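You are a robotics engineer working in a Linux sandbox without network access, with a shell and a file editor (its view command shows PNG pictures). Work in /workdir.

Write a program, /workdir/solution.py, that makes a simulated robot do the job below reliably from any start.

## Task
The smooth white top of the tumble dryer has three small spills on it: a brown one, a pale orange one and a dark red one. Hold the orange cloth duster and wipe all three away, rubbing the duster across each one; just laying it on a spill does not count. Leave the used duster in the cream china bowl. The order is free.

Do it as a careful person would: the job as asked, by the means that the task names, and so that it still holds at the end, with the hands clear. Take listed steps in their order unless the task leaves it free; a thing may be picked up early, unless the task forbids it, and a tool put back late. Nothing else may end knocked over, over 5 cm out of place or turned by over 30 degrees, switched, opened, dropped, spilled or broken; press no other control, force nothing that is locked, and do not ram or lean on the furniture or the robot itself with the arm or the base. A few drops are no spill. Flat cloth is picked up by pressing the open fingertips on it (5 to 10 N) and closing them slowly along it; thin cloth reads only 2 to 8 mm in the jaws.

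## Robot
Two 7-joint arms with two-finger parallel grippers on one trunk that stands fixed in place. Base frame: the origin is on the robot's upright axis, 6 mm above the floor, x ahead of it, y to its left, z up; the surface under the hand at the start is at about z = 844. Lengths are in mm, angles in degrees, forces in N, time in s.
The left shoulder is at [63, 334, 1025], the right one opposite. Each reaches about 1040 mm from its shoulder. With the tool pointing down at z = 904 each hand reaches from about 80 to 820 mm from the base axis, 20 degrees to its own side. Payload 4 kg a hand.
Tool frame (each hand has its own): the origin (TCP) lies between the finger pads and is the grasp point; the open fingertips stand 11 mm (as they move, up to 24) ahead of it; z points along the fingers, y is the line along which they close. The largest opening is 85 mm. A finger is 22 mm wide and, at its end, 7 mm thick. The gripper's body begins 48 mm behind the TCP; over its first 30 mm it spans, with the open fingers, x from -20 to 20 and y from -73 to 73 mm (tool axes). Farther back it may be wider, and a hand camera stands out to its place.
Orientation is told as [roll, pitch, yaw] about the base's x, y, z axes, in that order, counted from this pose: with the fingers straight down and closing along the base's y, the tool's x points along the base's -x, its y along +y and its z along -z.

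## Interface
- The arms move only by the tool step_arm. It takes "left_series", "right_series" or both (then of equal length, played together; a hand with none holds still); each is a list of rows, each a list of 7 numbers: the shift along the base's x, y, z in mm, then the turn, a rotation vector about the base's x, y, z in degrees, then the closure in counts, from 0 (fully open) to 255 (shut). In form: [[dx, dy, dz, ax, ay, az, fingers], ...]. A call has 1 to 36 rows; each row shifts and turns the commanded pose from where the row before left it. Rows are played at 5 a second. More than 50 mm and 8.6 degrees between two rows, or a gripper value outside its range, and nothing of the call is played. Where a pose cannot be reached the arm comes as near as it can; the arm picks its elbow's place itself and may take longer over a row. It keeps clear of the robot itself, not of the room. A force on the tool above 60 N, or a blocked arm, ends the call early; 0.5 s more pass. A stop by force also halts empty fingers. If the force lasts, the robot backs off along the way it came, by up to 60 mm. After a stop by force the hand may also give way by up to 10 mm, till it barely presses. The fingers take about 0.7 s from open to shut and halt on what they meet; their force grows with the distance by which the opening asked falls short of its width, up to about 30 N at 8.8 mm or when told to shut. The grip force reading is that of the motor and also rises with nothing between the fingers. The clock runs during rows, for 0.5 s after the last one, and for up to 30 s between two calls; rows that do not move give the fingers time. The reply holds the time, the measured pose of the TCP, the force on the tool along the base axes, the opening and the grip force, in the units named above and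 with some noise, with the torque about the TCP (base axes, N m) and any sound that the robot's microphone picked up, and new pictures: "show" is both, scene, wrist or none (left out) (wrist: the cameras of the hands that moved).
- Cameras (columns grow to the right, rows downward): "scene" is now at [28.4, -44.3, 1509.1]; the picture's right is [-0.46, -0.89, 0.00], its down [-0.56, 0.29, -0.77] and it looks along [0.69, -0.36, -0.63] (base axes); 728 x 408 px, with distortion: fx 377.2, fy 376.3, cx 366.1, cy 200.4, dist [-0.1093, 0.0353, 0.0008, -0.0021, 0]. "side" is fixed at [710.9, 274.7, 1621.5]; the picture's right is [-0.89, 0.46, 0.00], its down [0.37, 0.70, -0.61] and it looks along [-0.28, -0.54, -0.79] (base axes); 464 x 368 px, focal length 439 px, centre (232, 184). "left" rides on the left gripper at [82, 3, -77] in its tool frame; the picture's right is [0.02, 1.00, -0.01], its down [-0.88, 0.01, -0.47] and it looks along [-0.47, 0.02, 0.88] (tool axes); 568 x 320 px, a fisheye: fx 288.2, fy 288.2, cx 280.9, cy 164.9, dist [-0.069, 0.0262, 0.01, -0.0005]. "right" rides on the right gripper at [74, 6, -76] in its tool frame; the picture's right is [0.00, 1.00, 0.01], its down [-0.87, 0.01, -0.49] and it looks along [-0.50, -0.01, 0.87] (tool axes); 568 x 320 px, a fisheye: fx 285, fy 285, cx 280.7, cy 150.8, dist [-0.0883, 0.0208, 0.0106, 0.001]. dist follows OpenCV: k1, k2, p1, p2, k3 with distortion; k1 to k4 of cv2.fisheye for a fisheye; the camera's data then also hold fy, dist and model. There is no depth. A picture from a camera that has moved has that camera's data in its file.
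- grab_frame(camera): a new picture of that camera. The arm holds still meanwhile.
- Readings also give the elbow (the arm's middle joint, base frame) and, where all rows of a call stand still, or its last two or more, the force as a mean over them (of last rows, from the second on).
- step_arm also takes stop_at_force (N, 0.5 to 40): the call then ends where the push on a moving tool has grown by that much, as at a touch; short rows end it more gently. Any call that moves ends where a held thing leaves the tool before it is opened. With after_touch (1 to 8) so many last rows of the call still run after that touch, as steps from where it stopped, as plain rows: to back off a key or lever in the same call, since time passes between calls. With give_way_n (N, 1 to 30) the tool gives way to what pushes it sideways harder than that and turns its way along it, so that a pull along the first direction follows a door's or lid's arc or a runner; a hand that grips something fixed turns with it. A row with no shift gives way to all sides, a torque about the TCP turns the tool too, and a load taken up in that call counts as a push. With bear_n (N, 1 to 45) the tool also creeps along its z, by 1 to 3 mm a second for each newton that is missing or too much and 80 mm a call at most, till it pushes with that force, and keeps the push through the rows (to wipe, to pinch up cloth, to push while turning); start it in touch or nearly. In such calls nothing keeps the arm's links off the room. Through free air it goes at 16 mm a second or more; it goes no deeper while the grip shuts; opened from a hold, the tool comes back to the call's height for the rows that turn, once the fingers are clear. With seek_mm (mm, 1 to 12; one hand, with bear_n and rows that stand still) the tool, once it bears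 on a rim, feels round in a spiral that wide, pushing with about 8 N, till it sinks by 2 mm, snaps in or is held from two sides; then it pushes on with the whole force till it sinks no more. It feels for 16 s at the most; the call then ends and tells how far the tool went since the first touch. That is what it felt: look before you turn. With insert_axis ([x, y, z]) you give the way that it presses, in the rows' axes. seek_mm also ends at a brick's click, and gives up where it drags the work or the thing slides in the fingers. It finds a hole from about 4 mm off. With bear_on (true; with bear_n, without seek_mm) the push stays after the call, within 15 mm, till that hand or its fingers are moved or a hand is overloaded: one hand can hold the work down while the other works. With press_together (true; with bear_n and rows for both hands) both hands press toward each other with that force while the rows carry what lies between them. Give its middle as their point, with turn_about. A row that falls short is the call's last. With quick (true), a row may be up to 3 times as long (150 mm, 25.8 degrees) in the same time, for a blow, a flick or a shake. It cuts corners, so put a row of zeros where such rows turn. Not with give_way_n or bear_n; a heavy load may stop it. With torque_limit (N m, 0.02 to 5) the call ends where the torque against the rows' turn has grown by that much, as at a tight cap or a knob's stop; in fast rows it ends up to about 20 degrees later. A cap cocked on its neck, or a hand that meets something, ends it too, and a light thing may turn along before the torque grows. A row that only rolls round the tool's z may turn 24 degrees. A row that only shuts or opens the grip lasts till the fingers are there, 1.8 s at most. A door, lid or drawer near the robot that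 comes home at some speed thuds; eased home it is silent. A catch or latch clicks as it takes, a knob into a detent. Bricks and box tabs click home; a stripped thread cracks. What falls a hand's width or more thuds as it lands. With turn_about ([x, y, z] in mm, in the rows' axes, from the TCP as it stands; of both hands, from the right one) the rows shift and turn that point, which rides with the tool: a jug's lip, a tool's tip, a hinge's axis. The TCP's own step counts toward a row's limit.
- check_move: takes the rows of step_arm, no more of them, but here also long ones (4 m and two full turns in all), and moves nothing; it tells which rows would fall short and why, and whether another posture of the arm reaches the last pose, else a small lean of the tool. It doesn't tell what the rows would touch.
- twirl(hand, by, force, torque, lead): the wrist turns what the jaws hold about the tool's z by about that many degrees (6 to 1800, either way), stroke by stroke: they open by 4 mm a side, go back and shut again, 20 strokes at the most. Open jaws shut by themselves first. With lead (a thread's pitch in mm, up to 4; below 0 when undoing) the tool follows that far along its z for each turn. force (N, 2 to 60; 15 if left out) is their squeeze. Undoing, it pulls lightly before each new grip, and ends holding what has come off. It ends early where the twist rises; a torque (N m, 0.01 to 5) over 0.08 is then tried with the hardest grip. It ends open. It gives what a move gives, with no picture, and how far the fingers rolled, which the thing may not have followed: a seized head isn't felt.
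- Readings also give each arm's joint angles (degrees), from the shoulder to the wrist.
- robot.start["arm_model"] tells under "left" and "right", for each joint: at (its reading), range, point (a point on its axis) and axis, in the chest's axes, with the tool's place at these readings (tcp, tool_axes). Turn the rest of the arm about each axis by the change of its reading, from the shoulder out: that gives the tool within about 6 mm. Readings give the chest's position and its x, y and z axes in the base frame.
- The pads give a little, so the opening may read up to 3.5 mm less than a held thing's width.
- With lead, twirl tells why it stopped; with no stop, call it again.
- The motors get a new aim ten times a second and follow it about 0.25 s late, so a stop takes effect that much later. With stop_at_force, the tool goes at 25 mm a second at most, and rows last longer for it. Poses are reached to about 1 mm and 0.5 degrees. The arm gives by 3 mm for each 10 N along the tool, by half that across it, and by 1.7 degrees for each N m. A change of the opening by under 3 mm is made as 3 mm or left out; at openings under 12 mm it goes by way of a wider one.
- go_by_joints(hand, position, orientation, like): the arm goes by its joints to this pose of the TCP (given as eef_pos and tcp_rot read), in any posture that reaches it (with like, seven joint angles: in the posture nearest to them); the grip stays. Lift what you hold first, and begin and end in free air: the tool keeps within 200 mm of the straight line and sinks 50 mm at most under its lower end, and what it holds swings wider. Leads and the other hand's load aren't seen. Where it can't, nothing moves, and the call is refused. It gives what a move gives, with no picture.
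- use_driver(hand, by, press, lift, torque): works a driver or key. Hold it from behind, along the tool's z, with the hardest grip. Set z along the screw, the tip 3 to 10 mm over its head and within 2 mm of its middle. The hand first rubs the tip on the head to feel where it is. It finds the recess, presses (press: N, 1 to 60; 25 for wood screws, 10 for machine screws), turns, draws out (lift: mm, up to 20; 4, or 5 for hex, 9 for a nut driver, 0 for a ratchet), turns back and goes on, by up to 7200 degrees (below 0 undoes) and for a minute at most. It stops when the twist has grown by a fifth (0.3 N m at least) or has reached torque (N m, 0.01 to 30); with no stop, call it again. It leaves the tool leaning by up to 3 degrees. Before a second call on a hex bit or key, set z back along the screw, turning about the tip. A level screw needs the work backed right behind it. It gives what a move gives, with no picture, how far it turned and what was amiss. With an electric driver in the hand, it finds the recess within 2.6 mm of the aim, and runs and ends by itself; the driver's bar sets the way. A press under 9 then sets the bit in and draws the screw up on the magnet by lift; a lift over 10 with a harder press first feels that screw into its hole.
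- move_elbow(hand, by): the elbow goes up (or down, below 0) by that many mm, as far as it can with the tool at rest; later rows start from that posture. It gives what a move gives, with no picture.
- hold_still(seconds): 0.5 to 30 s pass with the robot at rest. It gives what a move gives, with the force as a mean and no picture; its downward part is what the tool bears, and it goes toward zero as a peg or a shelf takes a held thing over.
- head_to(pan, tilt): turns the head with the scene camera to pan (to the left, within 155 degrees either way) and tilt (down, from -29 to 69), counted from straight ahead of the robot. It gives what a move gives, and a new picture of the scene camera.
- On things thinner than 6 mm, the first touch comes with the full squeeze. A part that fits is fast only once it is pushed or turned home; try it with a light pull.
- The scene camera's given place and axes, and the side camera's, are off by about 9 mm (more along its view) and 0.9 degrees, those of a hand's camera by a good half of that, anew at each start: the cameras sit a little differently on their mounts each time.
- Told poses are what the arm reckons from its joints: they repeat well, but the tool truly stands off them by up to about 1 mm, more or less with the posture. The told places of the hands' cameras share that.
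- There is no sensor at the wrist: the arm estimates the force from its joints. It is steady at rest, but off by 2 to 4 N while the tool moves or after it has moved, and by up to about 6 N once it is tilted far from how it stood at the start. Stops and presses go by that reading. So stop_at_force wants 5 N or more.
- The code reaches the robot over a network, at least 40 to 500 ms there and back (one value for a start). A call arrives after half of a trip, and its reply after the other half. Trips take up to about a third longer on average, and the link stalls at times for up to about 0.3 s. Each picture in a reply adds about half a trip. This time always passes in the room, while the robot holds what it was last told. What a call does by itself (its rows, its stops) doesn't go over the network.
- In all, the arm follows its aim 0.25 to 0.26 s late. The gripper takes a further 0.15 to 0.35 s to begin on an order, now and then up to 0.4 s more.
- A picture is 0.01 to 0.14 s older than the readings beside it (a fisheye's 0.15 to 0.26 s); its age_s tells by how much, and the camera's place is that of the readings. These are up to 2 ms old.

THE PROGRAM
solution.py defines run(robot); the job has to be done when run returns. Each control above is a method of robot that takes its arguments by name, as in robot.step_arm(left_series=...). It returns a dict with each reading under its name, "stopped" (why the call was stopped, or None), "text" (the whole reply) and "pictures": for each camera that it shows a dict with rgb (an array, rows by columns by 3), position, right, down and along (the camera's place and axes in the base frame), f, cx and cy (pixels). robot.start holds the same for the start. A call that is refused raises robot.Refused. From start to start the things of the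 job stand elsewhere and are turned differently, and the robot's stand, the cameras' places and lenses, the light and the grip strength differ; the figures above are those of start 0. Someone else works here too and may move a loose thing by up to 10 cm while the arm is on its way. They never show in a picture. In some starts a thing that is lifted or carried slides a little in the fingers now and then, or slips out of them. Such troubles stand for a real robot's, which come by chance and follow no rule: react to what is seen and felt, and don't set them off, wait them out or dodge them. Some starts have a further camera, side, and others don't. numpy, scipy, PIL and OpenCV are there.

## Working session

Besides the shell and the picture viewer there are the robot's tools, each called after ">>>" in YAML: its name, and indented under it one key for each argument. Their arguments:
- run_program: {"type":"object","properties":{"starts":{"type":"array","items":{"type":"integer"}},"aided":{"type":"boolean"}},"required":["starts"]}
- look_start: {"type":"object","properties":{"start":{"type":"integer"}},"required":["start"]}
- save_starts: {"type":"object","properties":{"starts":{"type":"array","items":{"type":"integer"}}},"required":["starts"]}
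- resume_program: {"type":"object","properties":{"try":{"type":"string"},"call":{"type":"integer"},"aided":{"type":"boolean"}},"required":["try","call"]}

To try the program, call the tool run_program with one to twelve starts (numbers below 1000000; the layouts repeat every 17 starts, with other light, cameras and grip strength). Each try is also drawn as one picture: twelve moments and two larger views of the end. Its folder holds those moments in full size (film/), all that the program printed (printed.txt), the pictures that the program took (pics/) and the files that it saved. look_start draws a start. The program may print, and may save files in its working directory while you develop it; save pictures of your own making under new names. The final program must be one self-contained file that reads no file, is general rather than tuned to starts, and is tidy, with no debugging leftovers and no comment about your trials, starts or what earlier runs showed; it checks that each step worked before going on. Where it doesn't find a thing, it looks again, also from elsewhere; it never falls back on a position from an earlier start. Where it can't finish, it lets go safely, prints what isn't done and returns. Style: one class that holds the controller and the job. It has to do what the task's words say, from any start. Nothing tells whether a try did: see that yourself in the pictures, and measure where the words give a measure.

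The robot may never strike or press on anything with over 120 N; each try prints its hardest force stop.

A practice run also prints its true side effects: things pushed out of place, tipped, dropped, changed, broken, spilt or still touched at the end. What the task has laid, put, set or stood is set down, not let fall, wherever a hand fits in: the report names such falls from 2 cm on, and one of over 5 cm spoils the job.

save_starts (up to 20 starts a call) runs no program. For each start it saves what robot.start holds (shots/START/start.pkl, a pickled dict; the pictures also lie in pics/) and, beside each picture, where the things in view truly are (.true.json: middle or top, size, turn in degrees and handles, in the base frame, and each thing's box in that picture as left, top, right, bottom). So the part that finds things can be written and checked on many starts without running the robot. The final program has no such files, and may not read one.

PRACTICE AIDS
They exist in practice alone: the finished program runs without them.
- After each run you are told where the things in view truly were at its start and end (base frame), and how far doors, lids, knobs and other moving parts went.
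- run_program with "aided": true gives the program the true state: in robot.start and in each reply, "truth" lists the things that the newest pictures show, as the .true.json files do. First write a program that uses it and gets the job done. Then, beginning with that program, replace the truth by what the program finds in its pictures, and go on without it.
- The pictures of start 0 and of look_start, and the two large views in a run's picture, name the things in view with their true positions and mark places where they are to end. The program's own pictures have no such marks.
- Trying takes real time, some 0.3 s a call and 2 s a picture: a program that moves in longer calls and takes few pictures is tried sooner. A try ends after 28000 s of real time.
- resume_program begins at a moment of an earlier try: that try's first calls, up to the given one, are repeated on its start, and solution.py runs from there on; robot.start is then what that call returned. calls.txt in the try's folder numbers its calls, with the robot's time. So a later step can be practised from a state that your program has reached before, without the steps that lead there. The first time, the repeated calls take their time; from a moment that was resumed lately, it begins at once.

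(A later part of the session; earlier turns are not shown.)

```bash
cd /workdir; wc -l dev/*.py; cat dev/main.py
```

```text
   44 dev/common.py
  307 dev/e1.py
   32 dev/e2.py
   58 dev/e3.py
    9 dev/edit.py
   31 dev/faults.py
   31 dev/kin.py
  707 dev/main.py
   13 dev/replay.py
    7 dev/summ.py
   17 dev/t_start.py
   50 dev/wrap.py
 1306 total
"""Wipes the three spills off the tumble dryer and leaves the duster in the china bowl.

The right hand works, the left hand holds its camera over the top. Pictures are redrawn as
maps seen from above, on one grid. Lengths are in mm, angles in degrees, forces in N.
"""
import cv2
import numpy as np
from scipy import ndimage
from scipy.optimize import linear_sum_assignment
from scipy.spatial.transform import Rotation

# The map's grid, in the base frame.
CELL = 2.0
ORIGIN = np.array([160.0, -860.0])
GRID = ORIGIN + CELL * np.stack(np.indices((420, 520)), axis=-1)
CAMERAS = {"right": 3.0, "left": 2.0, "scene": 1.0}  # with how far each one's mount is trusted

# The robot.
SHOULDER = {"left": np.array([63.0, 334.0, 1025.0]), "right": np.array([63.0, -334.0, 1025.0])}
WRIST_BEHIND = 310.0  # from the TCP back to the wrist joint
WRIST_REACH = 695.0  # from the shoulder to the wrist joint, with the elbow still bent
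WRIST_CEILING = 465.0  # over the back of the top, where a wall cupboard hangs
FULL_OPENING = 85.0
NARROW_OPENING = 48.0  # fits into the bowl
HAND_ROOM = 65.0  # that the shut hand needs round its fingertips

# The things. Colours are red, green and blue as shares of the top's white.
NOMINAL_TOP = 844.0
SPILL_COLOURS = {
    "brown": (0.48, 0.27, 0.13),
    "pale orange": (0.94, 0.73, 0.52),
    "dark red": (0.46, 0.30, 0.30),
}
DUSTER_REACH = 135.0  # from the fingertips to the held duster's corners
BOWL_HEIGHT = 66.0
BOWL_FLOOR = 7.0
BOWL_HALF_WIDTHS = (73.0, 77.0, 81.0, 85.0)
BOWL_FOUND = 0.5  # least score of a rim at a new place
BOWL_STILL_THERE = 0.38  # and at the known one, where the hand may hide a part of it

# The job.
PRESS = 8.0
TRAVEL_HEIGHT = 120.0  # of the empty fingertips over the top
CARRY_HEIGHT = 175.0  # of the fingertips with the duster hanging from them
MAX_ROWS = 36
MAX_GRASPS = 8
MAX_RUBS = 4


class SpillWiper:
    """The controller and the job."""

    def __init__(self, robot):
        self.robot = robot
        self.state = dict(robot.start)
        self.opening = {"left": FULL_OPENING, "right": FULL_OPENING}
        self.top = NOMINAL_TOP
        self.top_felt = False
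        self.middle = np.mean([self.pose(hand)[0][:2] for hand in SHOULDER], axis=0)
        self.camera_shift = {name: np.zeros(3) for name in CAMERAS}
        self.views = []
        self.stains = []
        self.spills = {}
        self.bowl = None
        self.duster = None
        self.clutter = np.zeros(GRID.shape[:2], bool)
        self.on_top = []

    # ------------------------------------------------------------------ geometry

    @staticmethod
    def heading(angle):
        return np.stack([np.cos(np.radians(angle)), np.sin(np.radians(angle))], axis=-1)

    @staticmethod
    def natural_yaw(place):
        """The yaw that keeps the right wrist off its limit and the elbow up."""
        x, y = place[:2] - SHOULDER["right"][:2]
        return np.degrees(np.arctan2(y, x)) + 15.0

    @staticmethod
    def tips_ahead(opening):
        """How far the fingertips stand ahead of the TCP."""
        return 24.0 - 13.0 * (opening / FULL_OPENING) ** 2

    @staticmethod
    def sample(field, places):
        cells = np.moveaxis((np.asarray(places) - ORIGIN) / CELL, -1, 0)
        return ndimage.map_coordinates(field, cells, order=1, mode="nearest")

    @staticmethod
    def distance_to(mask):
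        cells = cv2.distanceTransform((~mask).astype(np.uint8), cv2.DIST_L2, 5)
        return CELL * np.minimum(cells, 1000.0)

    @staticmethod
    def disc(centre, radius):
        return np.linalg.norm(GRID - centre, axis=-1) < radius

    @staticmethod
    def hull(places):
        """The map's cells within the convex hull of these places."""
        cells = np.round((np.asarray(places) - ORIGIN) / CELL)[:, ::-1].astype(np.int32)
        mask = np.zeros(GRID.shape[:2], np.uint8)
        cv2.fillConvexPoly(mask, cv2.convexHull(cells), 1)
        return mask > 0

    @staticmethod
    def blobs(mask, least_area):
        """The connected parts of a mask, the largest first."""
        labels, _ = ndimage.label(mask)
        areas = np.bincount(labels.ravel())[1:] * CELL ** 2
        return [labels == i + 1 for i in np.argsort(-areas) if areas[i] >= least_area]

    @staticmethod
    def bowl_radius(offsets, yaw):
        """The half width of the rounded square that passes through each offset."""
        along = np.abs(offsets @ SpillWiper.heading(yaw))
        across = np.abs(offsets @ SpillWiper.heading(yaw + 90.0))
        return (along ** 3.2 + across ** 3.2) ** (1 / 3.2)

    def bowl_outline(self, margin=0.0):
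        rays = self.heading(np.arange(0.0, 360.0, 7.5))
        lengths = (self.bowl["half"] + margin) / self.bowl_radius(rays, self.bowl["yaw"])
        return self.bowl["centre"] + rays * lengths[:, None]

    def cast(self, view, places, height):
        """Where places at a height over the top appear on a view's map of the top."""
        eye = view["position"]
        above = eye[2] - self.top
        return eye[:2] + (places - eye[:2]) * above / max(above - height, 10.0)

    # ------------------------------------------------------------------ pictures

    @staticmethod
    def project(view, points):
        """Pixel columns and rows of points; far outside for those that the lens can't see."""
        rays = points - view["position"]
        x, y, z = (rays @ np.asarray(view[axis]) for axis in ("right", "down", "along"))
        k = view.get("dist", np.zeros(5))
        angle = np.arctan2(np.hypot(x, y), z)
        if view.get("model") == "fisheye":
            a2 = angle ** 2
            bent = angle * (1 + a2 * (k[0] + a2 * (k[1] + a2 * (k[2] + a2 * k[3]))))
            scale = bent / np.maximum(np.hypot(x, y), 1e-6)
            u, v = x * scale, y * scale
        else:
            x, y = x / np.maximum(z, 1.0), y / np.maximum(z, 1.0)
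            r2 = x * x + y * y
            scale = 1 + r2 * (k[0] + r2 * (k[1] + r2 * k[4]))
            u = x * scale + 2 * k[2] * x * y + k[3] * (r2 + 2 * x * x)
            v = y * scale + 2 * k[3] * x * y + k[2] * (r2 + 2 * y * y)
        u, v = view["cx"] + view["f"] * u, view["cy"] + view.get("fy", view["f"]) * v
        return [np.where(angle < 1.0, w, -1e4).astype(np.float32) for w in (u, v)]

    def links(self, hand):
        """An arm as rods (start, end, radius): the two fingers, then the rest."""
        tcp, turn = self.pose(hand)
        across, back = turn.apply([[0, 1, 0], [0, 0, 1]])
        opening = self.state[f"{hand}_opening"]
        tips, palm = tcp + (6.0 - self.tips_ahead(opening)) * back, tcp + 100.0 * back
        wrist, elbow = tcp + WRIST_BEHIND * back, np.array(self.state[f"{hand}_elbow"])
        fingers = [(tips + side * across, tips + side * across + 45.0 * back, 12.0)
                   for side in (-opening / 2 - 4.0, opening / 2 + 4.0)]
        return fingers + [(palm, wrist, 60.0), (wrist, elbow, 55.0), (elbow, SHOULDER[hand], 60.0)]

    def behind_arms(self, view):
        """The map's cells that the arms hide from a camera."""
        coarse = GRID[2::4, 2::4]
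        rays = np.dstack([coarse, np.full(coarse.shape[:2], self.top)]) - view["position"]
        rays /= np.linalg.norm(rays, axis=-1, keepdims=True)
        hidden = np.zeros(coarse.shape[:2], bool)
        for hand in SHOULDER:
            rods = self.links(hand)
            for start, end, radius in rods[:2] if hand == view["name"] else rods:
                for ball in np.linspace(start, end, 10) - view["picture"]["position"]:
                    hidden |= ball @ ball - np.maximum(rays @ ball, 0.0) ** 2 < radius ** 2
        return hidden.repeat(4, axis=0).repeat(4, axis=1)

    def from_above(self, view, height=0.0):
        """A picture redrawn on the level at a height over the top; black where it shows none."""
        points = np.dstack([GRID, np.full(GRID.shape[:2], self.top + height)])
        flat = cv2.remap(view["rgb"].astype(np.float32), *self.project(view, points),
                         cv2.INTER_LINEAR)
        return cv2.GaussianBlur(flat, (0, 0), 0.9) + 3.0

    def make_view(self, name, picture):
        """A picture with its map, the cells sorted by colour against the top's white."""
        view = dict(picture, name=name, picture=picture,
                    position=picture["position"] + self.camera_shift[name])
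        flat = self.from_above(view)
        hidden = self.behind_arms(view)
        near = flat[self.disc(self.middle, 230.0) & ~hidden]
        near = near[(near.min(axis=1) > 60) & (near.min(axis=1) > 0.65 * near.max(axis=1))]
        white = np.median(near, axis=0) if len(near) > 200 else np.full(3, 190.0, np.float32)
        tint = np.log(flat / white)
        red, green, blue = np.moveaxis(tint, -1, 0)
        coloured = (red > -1.4) & (red - green > 0.13) & (red - blue > 0.15)
        view.update(
            white=white, tint=tint, hidden=hidden, coloured=coloured, tinted=coloured & ~hidden,
            orange=coloured & (red - green > 0.42) & (green - blue > 0.2),
            bare=ndimage.binary_erosion(~coloured & ~hidden & (green > -0.55), iterations=2))
        return view

    def look(self):
        self.views = [self.make_view(name, self.robot.grab_frame(camera=name)["pictures"][name])
                      for name in CAMERAS]

    # ------------------------------------------------------------------ finding things

    def spill_sightings(self, view):
        """The small roundish stains in a view: the ray to each and how like each spill it is."""
        sightings = []
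        for blob in self.blobs(ndimage.binary_opening(view["coloured"], iterations=2), 600.0):
            places = GRID[blob].astype(np.float32)
            radius = cv2.minEnclosingCircle(places)[1]
            gap = self.distance_to(blob)
            if radius > 44.0 or view["bare"][(gap > 8) & (gap < 14)].mean() < 0.75:
                continue
            misfits = np.median(view["tint"][blob], axis=0) - np.log(list(SPILL_COLOURS.values()))
            ray = [*places.mean(axis=0), self.top] - view["position"]
            sightings.append({"camera": view["name"], "eye": view["picture"]["position"],
                              "slope": ray[:2] / ray[2], "radius": radius,
                              "likeness": np.exp(-2.0 * np.linalg.norm(misfits, axis=1))})
        return sightings

    def place_of(self, sightings):
        """Where these sightings of one stain put it on the top."""
        places = [one["eye"][:2] + one["slope"] * (self.top - one["eye"][2]) for one in sightings]
        return np.average(places, axis=0, weights=[CAMERAS[one["camera"]] for one in sightings])

    def align_cameras(self):
        """Places the spills on the top and shifts each camera so that it sees them there."""
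        for spill in self.spills.values():
            spill["centre"] = self.place_of(spill["sightings"])
        for name in CAMERAS:
            errors = []
            for spill in self.spills.values():
                own = [one for one in spill["sightings"] if one["camera"] == name]
                if own:
                    errors.append(spill["centre"] - self.place_of(own[-1:]))
            if errors:
                self.camera_shift[name][:2] = np.median(errors, axis=0)
        self.views = [self.make_view(view["name"], view["picture"]) for view in self.views]

    def find_spills(self):
        """Adds the stains in view to those seen so far and picks the three spills from them."""
        for one in [one for view in self.views for one in self.spill_sightings(view)]:
            gaps = [np.linalg.norm(self.place_of(stain) - self.place_of([one]))
                    for stain in self.stains]
            if min(gaps, default=np.inf) < 60.0:
                self.stains[int(np.argmin(gaps))].append(one)
            else:
                self.stains.append([one])
        if len(self.stains) < len(SPILL_COLOURS):
            return False
        votes = np.transpose([sum(one["likeness"] for one in stain) for stain in self.stains])
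        chosen = [self.stains[i] for i in linear_sum_assignment(votes, maximize=True)[1]]
        self.spills = {name: {"sightings": stain, "rubs": 0, "gone": False,
                              "radius": np.median([one["radius"] for one in stain])}
                       for name, stain in zip(SPILL_COLOURS, chosen)}
        self.middle = np.mean([self.place_of(stain) for stain in chosen], axis=0)
        self.align_cameras()
        return all(len(stain) > 1 for stain in chosen)

    def rim_scores(self, view):
        """How well the bowl's rim fits at each cell, and its best half width and yaw there."""
        flat = self.from_above(view, BOWL_HEIGHT) / view["white"]
        red, green, blue = np.moveaxis(np.log(flat), -1, 0)
        usable = ndimage.binary_erosion((green > -0.95) & (red - green < 0.2), iterations=3)
        cream = cv2.GaussianBlur(np.clip(red - blue, -0.1, 0.25), (0, 0), 1.5)
        edges = 0.0
        for layer, faint in ((green, 0.012), (cream, 0.008)):
            slope = np.gradient(layer, axis=0) + 1j * np.gradient(layer, axis=1)
            edges = edges + 0.5 * usable * slope ** 2 / (np.abs(slope) ** 2 + faint ** 2)
        offsets = CELL * (np.stack(np.indices((121, 121)), axis=-1) - 60)
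        span = np.linalg.norm(offsets, axis=-1)
        inner, outer = (cv2.filter2D(cream * usable, -1, ring / ring.sum())
                        / (cv2.filter2D(usable.astype(np.float32), -1, ring / ring.sum()) + 0.05)
                        for ring in (span < 70, (span > 100) & (span < 120)))
        creaminess = 2.0 * np.clip(np.minimum(inner, inner - outer), -0.1, 0.08)
        shapes = [(half, yaw) for half in BOWL_HALF_WIDTHS for yaw in np.arange(0.0, 90.0, 10.0)]
        scores = []
        for half, yaw in shapes:
            radius = self.bowl_radius(offsets, yaw)
            normal = np.angle(np.gradient(radius, axis=0) + 1j * np.gradient(radius, axis=1))
            lips = (np.exp(-((radius - half) / 3.0) ** 2)
                    + 0.5 * np.exp(-((radius - half + 9.0) / 3.0) ** 2))
            kernel = lips / lips.sum() * np.exp(2j * normal)
            scores.append(sum(cv2.filter2D(part(edges).astype(np.float32), -1, part(kernel).copy())
                              for part in (np.real, np.imag)))
        return np.max(scores, axis=0) + creaminess, np.array(shapes)[np.argmax(scores, axis=0)]

    def find_bowl(self):
        """Fits the rim in every view and takes the place on which they agree best."""
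        fits = [self.rim_scores(view) for view in self.views]
        votes = sum(ndimage.maximum_filter(np.maximum(score - 0.25, 0.0), 11) ** 2
                    + 0.1 * np.maximum(score - 0.25, 0.0) ** 2 for score, _ in fits)
        place = GRID[np.unravel_index(votes.argmax(), votes.shape)]
< truncated lines 314-411 >
... tcp + turn.apply([0, 0, -self.tips_ahead(self.state["right_opening"])])
        return point[:2], point[2] - self.top

    def counts(self, opening):
        return 255.0 * (1.0 - opening / FULL_OPENING)

    def play(self, rows, hand="right", **options):
        """Plays rows; tells whether they ran to their end."""
        for first in range(0, len(rows), MAX_ROWS):
            series = {f"{hand}_series": np.array(rows[first:first + MAX_ROWS], float).tolist()}
            self.state.update(self.robot.step_arm(**series, **options))
            if self.state["stopped"]:
                return False
        return True

    def move(self, tcp, turn, hand="right", pace=25.0, **options):
        """Takes the TCP along a straight line at a pace in mm a row; tells whether it arrived."""
        now, now_turn = self.pose(hand)
        shift, swing = tcp - now, (turn * now_turn.inv()).as_rotvec(degrees=True)
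        count = int(max(np.linalg.norm(shift) / pace, np.linalg.norm(swing) / 5.0)) + 1
        row = [*shift / count, *swing / count, self.counts(self.opening[hand])]
        return (self.play([row] * count, hand, **options)
                and np.linalg.norm(self.pose(hand)[0] - tcp) < 15.0)

    def reach(self, place, height, yaw=None, **options):
        """Takes the right fingertips over a place, leaning the hand no more than it must."""
        yaw = self.natural_yaw(place) if yaw is None else yaw
        point = np.array([*place, self.top + height])
        for lean in range(46):
            turn = Rotation.from_euler("xyz", [0, -lean, yaw], degrees=True)
            back = turn.apply([0, 0, 1])
            tcp = point + self.tips_ahead(self.opening["right"]) * back
            wrist = tcp + WRIST_BEHIND * back
            headroom = wrist[0] <= self.middle[0] + 60.0 or wrist[2] <= self.top + WRIST_CEILING
            if headroom and np.linalg.norm(wrist - SHOULDER["right"]) <= WRIST_REACH:
                break
        return self.move(tcp, turn, **options)

    def rise_to(self, height, pace=15.0):
        tcp, turn = self.pose()
        lift = height - self.tips()[1]
        return lift < 2.0 or self.move(tcp + [0, 0, lift], turn, pace=pace)

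    def overlook(self, offset=(-10, -50)):
        """Takes the empty right hand high over the spills, where its camera sees the top."""
        self.rise_to(TRAVEL_HEIGHT)
        place = self.middle + offset
        if self.tips()[1] < CARRY_HEIGHT + 15.0:
            self.reach(place, TRAVEL_HEIGHT + 20.0)
        turn = Rotation.from_euler("z", self.natural_yaw(place), degrees=True)
        self.move(np.array([*place, self.top + 280.0]), turn)

    def touch_down(self):
        """Lowers the fingertips till they bear on what is under them."""
        tcp, turn = self.pose()
        self.move(tcp - [0, 0, self.tips()[1] + 20.0], turn, pace=3.0, stop_at_force=6.0)
        for _ in range(3):
            self.play([[0] * 6 + [self.counts(self.opening["right"])]] * 5, bear_n=PRESS)
            if self.state["right_wrist_force"][2] > 0.6 * PRESS:
                return True
        return False

    def holding(self):
        return self.opening["right"] == 0.0 and 0.9 < self.state["right_opening"] < 28.0

    # ------------------------------------------------------------------ planning

    def plan_pinch(self):
        """The place, yaw and opening that put both fingertips on the duster, clear of the rest."""
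        cloth = GRID[self.duster]
        places = GRID[::2, ::2][self.duster[::2, ::2]]
        off_middle = np.linalg.norm(places - cloth.mean(axis=0), axis=1)
        depth, clearance = self.distance_to(~self.duster), self.clearance()
        options = []
        for turn in range(-10, 100, 5):
            yaw = self.natural_yaw(cloth.mean(axis=0)) + turn
            across = self.heading(yaw + 90.0)
            fold = np.ptp(cloth @ self.heading(yaw))
            for opening in (FULL_OPENING, NARROW_OPENING):
                half = opening / 2 + 3.0
                inside = np.min([self.sample(depth, places + s * across)
                                 for s in (-half, 0.0, half)], axis=0)
                room = np.min([self.sample(clearance, places + s * across)
                               for s in np.linspace(-half - 22.0, half + 22.0, 9)], axis=0)
                score = (3.0 * np.minimum(inside, 14.0) + 8.0 * np.minimum(room, 20.0)
                         - 0.4 * off_middle + 0.3 * opening - 0.1 * fold - 0.15 * abs(turn))
                best = score.argmax()
                if room[best] > 10.0:
                    options.append((score[best], places[best], yaw, opening))
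        if not options:
            raise RuntimeError("there is no room to take hold of the duster")
        return max(options, key=lambda option: option[0])[1:]

    def crowding(self, spills):
        """How deep the held duster would reach into things, or into these spills, at each cell."""
        room = self.clearance()
        cost = 0.7 * np.maximum(DUSTER_REACH - room, 0.0) + 4.0 * np.maximum(HAND_ROOM - room, 0.0)
        cost[self.hull(self.bowl_outline())] = cost.max()
        for spill in spills:
            gap = np.linalg.norm(GRID - spill["centre"], axis=-1) - spill["radius"]
            cost = cost + np.maximum(DUSTER_REACH + 20.0 - gap, 0.0)
        return cost

    def plan_rub(self, spill):
        """A path that crosses a spill four times and ends with the duster clear of all spills.

        The duster soaks up what it rests on, so it is on a spill only while it moves.
        """
        wet = self.wet_spills()
        crowding = self.crowding([other for other in wet if other is not spill])
        known = [other["centre"] for other in self.spills.values()] + self.on_top
        spots = GRID[::5, ::5][self.hull(known + [self.bowl["centre"]])[::5, ::5]]
        here, radius = self.tips()[0], spill["radius"]
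        near = GRID[self.disc(spill["centre"], 45.0)]
        room = np.minimum(self.sample(self.clearance(), near), HAND_ROOM)
        room[self.bowl_radius(near - self.bowl["centre"], self.bowl["yaw"]) < self.bowl["half"]] = 0
        centre = near[np.argmax(2.0 * room - np.linalg.norm(near - spill["centre"], axis=1))]

        def cost(start, end):
            start, end = np.broadcast_arrays(start, end)
            squeeze = self.sample(crowding, np.linspace(start, end, 15)).mean(axis=0)
            return np.linalg.norm(end - start, axis=-1) * (1.0 + 0.15 * squeeze)

        options = []
        for angle in range(0, 360, 15):
            along = (radius + 20.0) * self.heading(angle)
            across = 0.5 * radius * self.heading(angle + 90.0)
            strokes = centre + np.array([-along, along, along + across, -along + across,
                                         -along - across, along - across, -along])
            leads = cost(here, spots) + cost(spots, strokes[0])
            total = leads.min() + cost(strokes[:-1], strokes[1:]).sum()
            options.append((total, [spots[leads.argmin()], *strokes]))
        path = min(options, key=lambda option: option[0])[1]
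        rests = cost(path[-1], spots) + 20.0 * self.sample(self.crowding(wet), spots)
        return np.array([here, *path, spots[rests.argmin()]])

    # ------------------------------------------------------------------ the job

    def survey(self):
        """Points all cameras at the top and finds the spills."""
        self.views = [self.make_view(name, self.state["pictures"][name]) for name in CAMERAS]
        between_hands = self.middle
        if not self.find_spills():
            self.middle = between_hands
        watch = np.array([*self.middle + [-10.0, 350.0], self.top + 350.0])
        self.move(watch, Rotation.from_euler("xyz", [-5, -18, -45], degrees=True), "left")
        head = self.robot.start["pictures"]["scene"]["position"]
        x, y, z = [*self.middle + [80.0, -30.0], self.top] - head
        self.state.update(self.robot.head_to(
            pan=float(np.degrees(np.arctan2(y, x))),
            tilt=float(np.degrees(np.arctan2(-z, np.hypot(x, y))))))
        self.overlook()
        self.look()
        self.search(self.find_spills, "the three spills")

    def aim_at_duster(self):
        """Brings the open fingers just over the duster, following it if it is moved meanwhile."""
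        aim = None
        for _ in range(8):
            self.search(self.find_bowl, "the bowl")
            self.search(self.find_duster, "the duster")
            middle = GRID[self.duster].mean(axis=0)
            steady = aim is not None and np.linalg.norm(middle - aim) < 20.0
            if steady and self.tips()[1] < TRAVEL_HEIGHT / 2:
                return True
            aim = middle
            place, yaw, opening = self.plan_pinch()
            self.rise_to(TRAVEL_HEIGHT)
            self.opening["right"] = opening
            if self.reach(place, TRAVEL_HEIGHT, yaw) and steady:
                self.reach(place, 40.0, yaw, pace=5.0, stop_at_force=10.0)
            self.look()
        return False

    def pinch(self):
        """Shuts the fingers slowly along the cloth, going on where a call ends early."""
        width, self.opening["right"] = self.opening["right"], 0.0
        for _ in range(6):
            widths = [width, *np.arange(width, 13.0, -3.4), 0.0, 0.0, 0.0]
            if self.play([[0] * 6 + [self.counts(w)] for w in widths], bear_n=PRESS - 1.0):
                break
            width = np.clip(self.state["right_opening"], 0.0, width)
        return self.holding()

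    def pick_up(self):
        """Pinches a fold of the duster and tries the hold with a small lift."""
        if not (self.aim_at_duster() and self.touch_down()):
            return False
        place, height = self.tips()
        if abs(height) > 30.0:
            return False
        if not self.top_felt:
            self.top, self.top_felt = self.top + height - 1.0, True
            self.on_top.append(place)
            self.align_cameras()
        return self.pinch() and self.rise_to(self.tips()[1] + 25.0, pace=6.0) and self.holding()

    def let_go(self):
        """Sets down what the fingers hold, opens them and draws them up and out."""
        if self.holding() and self.tips()[1] > BOWL_HEIGHT / 2:
            self.touch_down()
        for opening, height in ((NARROW_OPENING, 55.0), (FULL_OPENING, TRAVEL_HEIGHT)):
            if self.opening["right"] < opening:
                steps = np.linspace(self.opening["right"], opening, 4)[1:]
                self.opening["right"] = opening
                self.play([[0] * 6 + [self.counts(width)] for width in steps])
            self.rise_to(height, pace=8.0)

    def rub(self, spill):
        """Rubs the duster across a spill in one unbroken move."""
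        path = self.plan_rub(spill)
        lengths = np.linalg.norm(np.diff(path, axis=0), axis=1)
        pace = 18.0
        while np.ceil(lengths / pace).sum() > MAX_ROWS:
            pace += 1.0
        yaw, rows = self.state["right_tcp_rot"][2], []
        for start, end, count in zip(path, path[1:], np.ceil(lengths / pace).astype(int)):
            for place in np.linspace(start, end, count + 1)[1:]:
                lag = self.natural_yaw(place) - yaw
                turn = np.clip(lag - np.clip(lag, -12.0, 5.0), -5.0, 5.0)
                yaw += turn
                rows.append([*(end - start) / count, 0, 0, 0, turn, 255])
        return self.play(rows, bear_n=PRESS) and self.holding()

    def check_spills(self):
        """Marks the rubbed spills whose places the newest pictures show clean."""
        for spill in self.wet_spills():
            if spill["rubs"]:
                left = self.stain_left(spill)
                spill["gone"] = left is not None and left < 30.0

    def wipe(self):
        """Rubs each spill till the pictures show it gone; False if the duster is lost."""
        bearing = False
        while self.holding():
            wet = [spill for spill in self.wet_spills() if spill["rubs"] < MAX_RUBS]
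            if not wet:
                return True
            if not bearing and not (self.touch_down() and self.holding()):
                return False
            bearing, here = True, self.tips()[0]
            spill = min(wet, key=lambda one: (one["rubs"], np.linalg.norm(one["centre"] - here)))
            if not self.rub(spill):
                return False
            spill["rubs"] += 1
            self.look()
            self.check_spills()
            self.find_bowl()
            self.find_duster()
        return False

    def carry_to_bowl(self):
        """Brings the duster down into the bowl's mouth, following the bowl if it is moved."""
        for _ in range(5):
            aim = self.bowl["centre"]
            if not self.reach(self.tips()[0], CARRY_HEIGHT, pace=15.0):
                return False
            for height in (CARRY_HEIGHT, BOWL_HEIGHT + 45.0):
                if not (self.holding() and self.reach(aim, height, pace=15.0)):
                    return False
                self.look()
                in_view = self.find_bowl()
                if not in_view or np.linalg.norm(self.bowl["centre"] - aim) > 20.0:
                    break
                aim = self.bowl["centre"]
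            else:
                return self.holding()
            if not in_view:
                self.reach(self.tips()[0], CARRY_HEIGHT, pace=15.0)
                self.reach(self.middle, CARRY_HEIGHT, pace=15.0)
                self.look()
                self.search(self.find_bowl, "the bowl")
        raise RuntimeError("could not get over the bowl")

    def put_in_bowl(self):
        """Sets the duster down on the bowl's floor; tells whether it then lies in the bowl."""
        for _ in range(3):
            if not self.carry_to_bowl():
                return False
            self.reach(self.bowl["centre"], BOWL_FLOOR + 5.0, pace=5.0, stop_at_force=8.0)
            if self.tips()[1] < BOWL_HEIGHT / 2 or not self.holding():
                self.let_go()
                self.look()
                self.search(self.find_bowl, "the bowl")
                return self.duster_in_bowl()
        raise RuntimeError("could not get down into the bowl")

    def work(self):
        self.survey()
        for _ in range(MAX_GRASPS):
            done = self.pick_up() and self.wipe() and self.put_in_bowl()
            self.let_go()
            self.overlook()
            if done:
                return
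            self.look()
        raise RuntimeError("could not keep hold of the duster")

    def run(self):
        try:
            self.work()
        except (RuntimeError, self.robot.Refused) as error:
            print(f"Not done: the duster is not in the bowl ({error}).")
            self.let_go()
        for name in SPILL_COLOURS:
            if not self.spills.get(name, {}).get("gone"):
                print(f"Not done: the {name} spill is not wiped away.")


def run(robot):
    SpillWiper(robot).run()
```

```bash
cd /workdir; cat dev/wrap.py dev/faults.py dev/summ.py dev/edit.py dev/replay.py; ls runs | tail -8
```

```text
class Logged(SpillWiper):
    def __init__(self, robot):
        super().__init__(robot)
        self.f = open("log.txt", "w")
    def say(self, *a):
        print(f"{self.state['time_s']:.0f}", *a, file=self.f, flush=True)
    def play(self, rows, hand="right", **o):
        import inspect
        ok = super().play(rows, hand, **o)
        s = self.state
        I = lambda v: np.round(v).astype(int).tolist()
        who = [f.function for f in inspect.stack()[1:5] if f.function not in ("move", "work", "run", "g")][:2]
        self.say("/".join(who), "tips", I([*self.tips()[0], self.tips()[1]]), I(s[hand + "_tcp_rot"]), "F", I(s["right_wrist_force"]), "op", s["right_opening"], "el", I(s[hand + "_elbow"]), (s["stopped"] or "")[:130].replace("the force on the tool changed by as much as was asked; the commanded pose now lies on the row's", "touch"))
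        return ok
    def look(self):
        pics = {}
        self.truth = {}
        for name in CAMERAS:
            r = self.robot.grab_frame(camera=name)
            pics[name] = r["pictures"][name]
            self.truth.update({t["name"]: t for t in r.get("truth") or []})
        self.views = [self.make_view(n, p) for n, p in pics.items()]
        import pickle, zlib
        self.n = getattr(self, "n", 0) + 1
        keep = {k: v for k, v in self.__dict__.items() if k not in ("robot", "f", "views")}
        keep["state"] = {k: v for k, v in self.state.items() if k != "pictures"}
        pickle.dump((keep, pics), open(f"look{self.n:02d}.pkl", "wb"))
        c = self.truth.get("dusting cloth")
        self.say("look", self.n, *([c["centre"], c["own_corners"], c["top_z"], c["lies_open"]] if c else []), *[self.truth[k]["centre"] for k in ("china bowl",) if k in self.truth])

def _log(name, show):
    f = getattr(SpillWiper, name)
    def g(self, *a, **k):
        r = f(self, *a, **k)
        with np.printoptions(precision=0, suppress=True):
            self.say("  =", name, show(self, r))
        return r
    setattr(Logged, name, g)
_log("find_spills", lambda s, r: f"{r} top {s.top:.0f} " + " ".join(f"{k} {v['centre']} r{v['radius']:.0f}" for k, v in s.spills.items()) + f" shifts {s.camera_shift['left']} {s.camera_shift['scene']}")
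_log("find_bowl", lambda s, r: f"{r} " + (f"{s.bowl['centre']} {s.bowl['half']} {s.bowl['yaw']} {s.bowl.get('scores',np.zeros(1))*100}" if s.bowl else ""))
_log("find_duster", lambda s, r: f"{r} " + (f"{GRID[s.duster].mean(0)} area {s.duster.sum()*4}" if r else "") + f" clutter {[(GRID[b].mean(0).round().tolist(), int(b.sum()*4)) for b in s.blobs(s.clutter, 1)]}")
_log("plan_pinch", lambda s, r: f"{r[0]} {r[1]:.0f} {r[2]}" if r else r)
for _n in ("stain_left", "duster_in_bowl", "pick_up", "wipe", "put_in_bowl"):
    _log(_n, lambda s, r: r)


def run(robot):
    Logged(robot).run()


class Faulty(Logged):
    """dev only: the fault is chosen by the layout's bowl position"""
    def setup(self):
        T = {t["name"]: t for t in self.robot.start["truth"]}
        x = round(T["china bowl"]["centre"][0])
        self.mode = MODES[min(MODES, key=lambda k: abs(k - x))]
        self.say("MODE", self.mode); print("MODE", self.mode)
        self.fired = False
    def drop(self):
        self.fired = True
        self.play([[0] * 6 + [60]] * 6); self.play([[0] * 6 + [255]] * 3)
        return False
    def wipe(self):
        if not self.fired and self.mode in ("lay", "dropspill"):
            c = self.spills["pale orange"]["centre"]
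            self.rise_to(150); self.reach(c if self.mode == "lay" else c + [110, -150], 150)
            if self.mode == "dropspill":
                return self.drop()
            self.reach(c, 20); self.touch_down(); self.robot.hold_still(seconds=10); self.rise_to(25); self.fired = True
        return super().wipe()
    def carry_to_bowl(self):
        if self.fired or self.mode[:3] != "at ":
            return super().carry_to_bowl()
        here = self.tips()[0]; b = self.bowl["centre"]; u = (here - b) / np.linalg.norm(here - b)
        self.reach(here, CARRY_HEIGHT, pace=15.0); self.reach(b + u * float(self.mode[3:]), CARRY_HEIGHT, pace=15.0)
        return self.drop()

def run(robot):
    f = Faulty(robot); f.setup(); f.run()
import sys,glob,re,os
for d in sorted(glob.glob(f'/workdir/runs/{sys.argv[1]}_*'),key=lambda d:int(d.split('start')[1])):
    t=open(d+'/log.txt').read()
    f=lambda k:[x.strip().replace('True','T').replace('False','F').replace('.0','') for x in re.findall('= '+k+' (.*)',t)]
    stops=[l[:170] for l in t.splitlines() if 'stopped' in l and 'touch_down' not in l or ('stopped' in l and 'touch l' not in l)]
    print(d.split('start')[1],'pick',*f('pick_up'),'op',*re.findall(r'rise_to/pick_up.* op (\S+)',t),'stain',*f('stain_left'),'wipe',*f('wipe'),'put',*f('put_in_bowl'),'bowlF',sum(x[0]=='F' for x in f('find_bowl')),'minbowl',min(max(map(float,x.split('[')[-1].strip(']').split())) for x in f('find_bowl') if '[' in x),open(d+'/printed.txt').read().strip() if os.path.exists(d+'/printed.txt') else '')
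    for l in stops: print('     ',l)
import re
class Src:
    def __init__(s,p='/workdir/dev/main.py'): s.p=p; s.t=open(p).read()
    def rep(s,a,b):
        assert s.t.count(a)==1,(s.t.count(a),a); s.t=s.t.replace(a,b)
    def method(s,name,new):
        m=re.search(r'^    def '+name+r'\(.*?(?=^    def |^    @|^    # ---|^\ndef )',s.t,re.S|re.M); assert m,name
        s.t=s.t[:m.start()]+(new.strip('\n')+'\n\n' if new else '')+s.t[m.end():]
    def save(s): open(s.p,'w').write(s.t)
from common import *
import main
class R: pass
def restore(run,n):
    d=glob.glob(f'/workdir/runs/{run}')[0]
    keep,pics=pickle.load(open(f'{d}/look{n:02d}.pkl','rb')); r=R(); r.start=keep['state']; w=main.SpillWiper(r); w.__dict__.update(keep)
    w.views=[w.make_view(k,p) for k,p in pics.items()]; return w
def draw(w,v,*masks):
    a=w.from_above(v).clip(0,255).astype('u1')
    for m,c in zip(masks,[(0,255,0),(255,0,255),(0,0,255)]):
        if m is not None: a[m&~main.ndimage.binary_erosion(m)]=c
    return a
def up(a): return a[::-1,::-1][20:-30,30:-40]
006_start7
006_start9
007_start17
007_start18
007_start19
007_start20
007_start21
007_start28
```

```bash
cd /workdir; sed -n 308,415p dev/main.py
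```

```text
            return False
        half, yaw = shapes[scores.argmax()]
        weights = np.maximum(scores - 0.35, 0.0)
        self.bowl = {"centre": np.average(centres, axis=0, weights=weights),
                     "half": half, "yaw": yaw, "scores": scores}
        return True

    def seen(self, kind):
        """The cells of the top and the bowl's floor that some view shows as this kind."""
        cells = np.zeros(GRID.shape[:2], bool)
        floor = self.bowl_outline(-25.0)
        for view in self.views:
            rim, mouth = (self.cast(view, self.bowl_outline(m), BOWL_HEIGHT) for m in (10, -18))
            wall = self.hull(np.vstack([rim, self.bowl_outline(-10.0)]))
            cells |= view[kind] & (~wall | (self.hull(mouth) & self.hull(floor)))
        return cells

    def find_duster(self):
        """Finds the duster, and notes what else stands on the top."""
        bare = self.seen("bare")
        stains = np.zeros_like(bare)
        for spill in self.wet_spills():
            stains |= self.disc(spill["centre"], spill["radius"] + 12.0)
        orange = self.seen("orange")
        other = self.clutter | (self.seen("tinted") & ~orange & ~stains)
        other = ndimage.binary_opening(other & ~bare & ~self.hull(self.bowl_outline()), iterations=4)
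        self.clutter = np.zeros_like(bare)
        for thing in self.blobs(other, 600.0):
            self.clutter |= thing
        parts = self.blobs(ndimage.binary_opening(orange & ~bare, iterations=3), 1500.0)
        parts = [part for part in parts if (part & ~stains).sum() * CELL ** 2 > 1500.0]
        self.duster = parts[0] if parts else None
        return bool(parts)

    def wet_spills(self):
        return [spill for spill in self.spills.values() if not spill["gone"]]

    def clearance(self):
        """Each cell's distance from the bowl's rim and from the other things on the top."""
        rim = self.hull(self.bowl_outline()) & ~self.hull(self.bowl_outline(-5.0))
        return self.distance_to(rim | self.clutter)

    def stain_left(self, spill):
        """The stained area at a spill's place in square mm, or None where no view shows it."""
        spot = self.disc(spill["centre"], spill["radius"] + 10.0)
        around = self.disc(spill["centre"], spill["radius"] + 45.0) & ~spot
        areas = []
        for view in self.views:
            shown = ~view["hidden"] & (view["coloured"] | (view["tint"][..., 1] > -0.55))
            for duster in self.blobs(view["orange"], 4500.0):
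                shown &= self.distance_to(duster) > 10.0
            if shown[spot].mean() > 0.9 and (view["bare"] & around).sum() > 100:
                warmth = view["tint"][..., 0] - view["tint"][..., 2]
                warmth = warmth - np.median(warmth[view["bare"] & around])
                stained = ndimage.binary_opening(spot & shown & (warmth > 0.17))
                areas.append(stained.sum() * CELL ** 2)
        return max(areas, default=None)

    def duster_in_bowl(self):
        """Whether the views show the duster, and show it within the bowl's mouth."""
        shares = []
        for view in self.views:
            mouth = self.hull(np.vstack([self.cast(view, self.bowl_outline(8.0), height)
                                         for height in (BOWL_HEIGHT, BOWL_HEIGHT + 30.0)]))
            parts = [part for part in self.blobs(view["orange"], 400.0) if (part & mouth).any()]
            if parts:
                shares.append(mouth[np.any(parts, axis=0)].mean())
        return min(shares, default=0.0) > 0.85

    def search(self, find, what):
        """Looks for a thing in the newest pictures, then from other places."""
        if find():
            return
        for offset in ((-10, -50), (40, 40), (30, -120), (-30, 60)):
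            self.overlook(offset)
            self.look()
            if find():
                return
        raise RuntimeError(f"could not find {what}")

    # ------------------------------------------------------------------ moving

    def pose(self, hand="right"):
        turn = Rotation.from_euler("xyz", self.state[f"{hand}_tcp_rot"], degrees=True)
        return np.array(self.state[f"{hand}_eef_pos"]), turn

    def tips(self):
        """The place of the right fingertips and their height over the top."""
        tcp, turn = self.pose()
        point = tcp + turn.apply([0, 0, -self.tips_ahead(self.state["right_opening"])])
        return point[:2], point[2] - self.top

    def counts(self, opening):
        return 255.0 * (1.0 - opening / FULL_OPENING)

    def play(self, rows, hand="right", **options):
        """Plays rows; tells whether they ran to their end."""
        for first in range(0, len(rows), MAX_ROWS):
            series = {f"{hand}_series": np.array(rows[first:first + MAX_ROWS], float).tolist()}
            self.state.update(self.robot.step_arm(**series, **options))
            if self.state["stopped"]:
                return False
        return True

    def move(self, tcp, turn, hand="right", pace=25.0, **options):
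        """Takes the TCP along a straight line at a pace in mm a row; tells whether it arrived."""
        now, now_turn = self.pose(hand)
        shift, swing = tcp - now, (turn * now_turn.inv()).as_rotvec(degrees=True)
```

```bash
cd /workdir; grep -n "" runs/007_start28/log.txt | cut -c1-230 | sed -n '60,140p'
```

```text
60:112   = plan_pinch [776. -72.] 75 48.0
61:117 reach/aim_at_duster tips [776, -71, 120] [0, -38, 76] F [0, 4, 0] op 48.0 el [412, -264, 1247] 
62:117 look 9 [786.0, -59.0, 865.0] [[736.0, -71.0, 845.0], [803.0, -65.0, 845.0], [790.0, -68.0, 890.0], [810.0, -47.0, 849.0]] 905.0 0.24 [766.0, -51.0, 878.0]
63:117   = find_bowl True [771. -63.] 73.0 20.0 [64. 66. 67.]
64:117   = find_duster True [788. -56.] area 4420 clutter [([801.0, -327.0], 3524)]
65:117   = plan_pinch [788. -48.] 51 48.0
66:122 reach/aim_at_duster tips [788, -48, 120] [0, -27, 51] F [0, 2, 1] op 48.0 el [379, -187, 1258] 
67:126 reach/aim_at_duster tips [788, -48, 41] [0, -22, 51] F [-1, 2, 1] op 48.0 el [398, -173, 1220] 
68:126 look 10 [786.0, -59.0, 865.0] [[736.0, -71.0, 845.0], [803.0, -65.0, 845.0], [791.0, -66.0, 869.0], [810.0, -47.0, 849.0]] 904.0 0.25 [766.0, -51.0, 878.0]
69:126   = find_bowl True [770. -63.] 73.0 20.0 [34. 58. 56.]
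70:126   = find_duster True [789. -58.] area 4284 clutter [([811.0, -346.0], 6008)]
71:131 touch_down/pick_up tips [788, -48, 30] [0, -22, 51] F [2, 4, 0] op 48.0 el [399, -171, 1217] stopped in row 7 (right hand): touch lin
72:132 touch_down/pick_up tips [791, -42, 20] [0, -22, 51] F [-1, 3, 4] op 48.0 el [403, -170, 1208] 
73:134 touch_down/pick_up tips [793, -41, 16] [0, -22, 51] F [-2, 3, 7] op 48.0 el [404, -169, 1205] 
74:140 pinch/pick_up tips [796, -39, 11] [0, -22, 51] F [-1, 2, 7] op 4.8 el [406, -170, 1204] 
75:142 rise_to/pick_up tips [795, -40, 29] [0, -22, 51] F [1, 3, -1] op 4.5 el [405, -175, 1208] 
76:142   = pick_up True
77:142   = wipe True
78:145 reach/carry_to_bowl tips [794, -39, 176] [0, -29, 37] F [0, 3, -2] op 4.5 el [351, -174, 1285] 
79:146 reach/carry_to_bowl tips [771, -63, 174] [0, -30, 36] F [0, 2, 0] op 4.5 el [321, -176, 1317] 
80:146 look 11 [761.0, -72.0, 1007.0] [[747.0, -62.0, 956.0], [756.0, -104.0, 955.0], [759.0, -73.0, 1007.0], [799.0, -56.0, 990.0]] 1058.0 0.19 [771.0, -55.0, 878.0]
81:146   = find_bowl True [783. -69.] 77.0 20.0 [34. 58. 58.]
82:151 reach/carry_to_bowl tips [783, -69, 111] [0, -21, 35] F [0, 2, -2] op 4.5 el [372, -169, 1257] 
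83:151 look 12 [772.0, -79.0, 946.0] [[753.0, -73.0, 897.0], [762.0, -113.0, 898.0], [770.0, -80.0, 947.0], [808.0, -64.0, 923.0]] 992.0 0.21 [771.0, -55.0, 878.0]
84:151   = find_bowl True [778. -69.] 73.0 20.0 [57. 53. 53.]
85:158 reach/put_in_bowl tips [779, -68, 15] [0, -16, 35] F [0, 2, 3] op 4.5 el [395, -155, 1210] 
86:160 let_go/put_in_bowl tips [778, -69, 17] [0, -16, 36] F [1, 4, 1] op 48.0 el [394, -153, 1210] 
87:162 rise_to/let_go tips [778, -69, 55] [0, -16, 35] F [1, 3, -1] op 48.3 el [393, -162, 1219] 
88:164 let_go/put_in_bowl tips [776, -70, 64] [0, -16, 35] F [1, 3, -1] op 85.1 el [393, -162, 1220] 
89:166 rise_to/let_go tips [776, -70, 120] [0, -16, 35] F [1, 2, -1] op 85.1 el [399, -179, 1224] 
90:166 look 13 [778.0, -86.0, 861.0] [[750.0, -69.0, 845.0], [773.0, -92.0, 845.0], [778.0, -92.0, 866.0], [812.0, -85.0, 845.0]] 893.0 0.21 [774.0, -67.0, 878.0]
91:166   = find_bowl True [779. -78.] 73.0 20.0 [74. 55. 67.]
92:166   = duster_in_bowl True
93:166   = put_in_bowl True
94:173 reach/overlook tips [459, -250, 140] [0, 0, 27] F [2, 1, 1] op 85.1 el [168, -210, 1413] 
95:175 overlook tips [458, -251, 270] [0, 0, 27] F [0, 2, -1] op 85.1 el [145, -236, 1426] 
```

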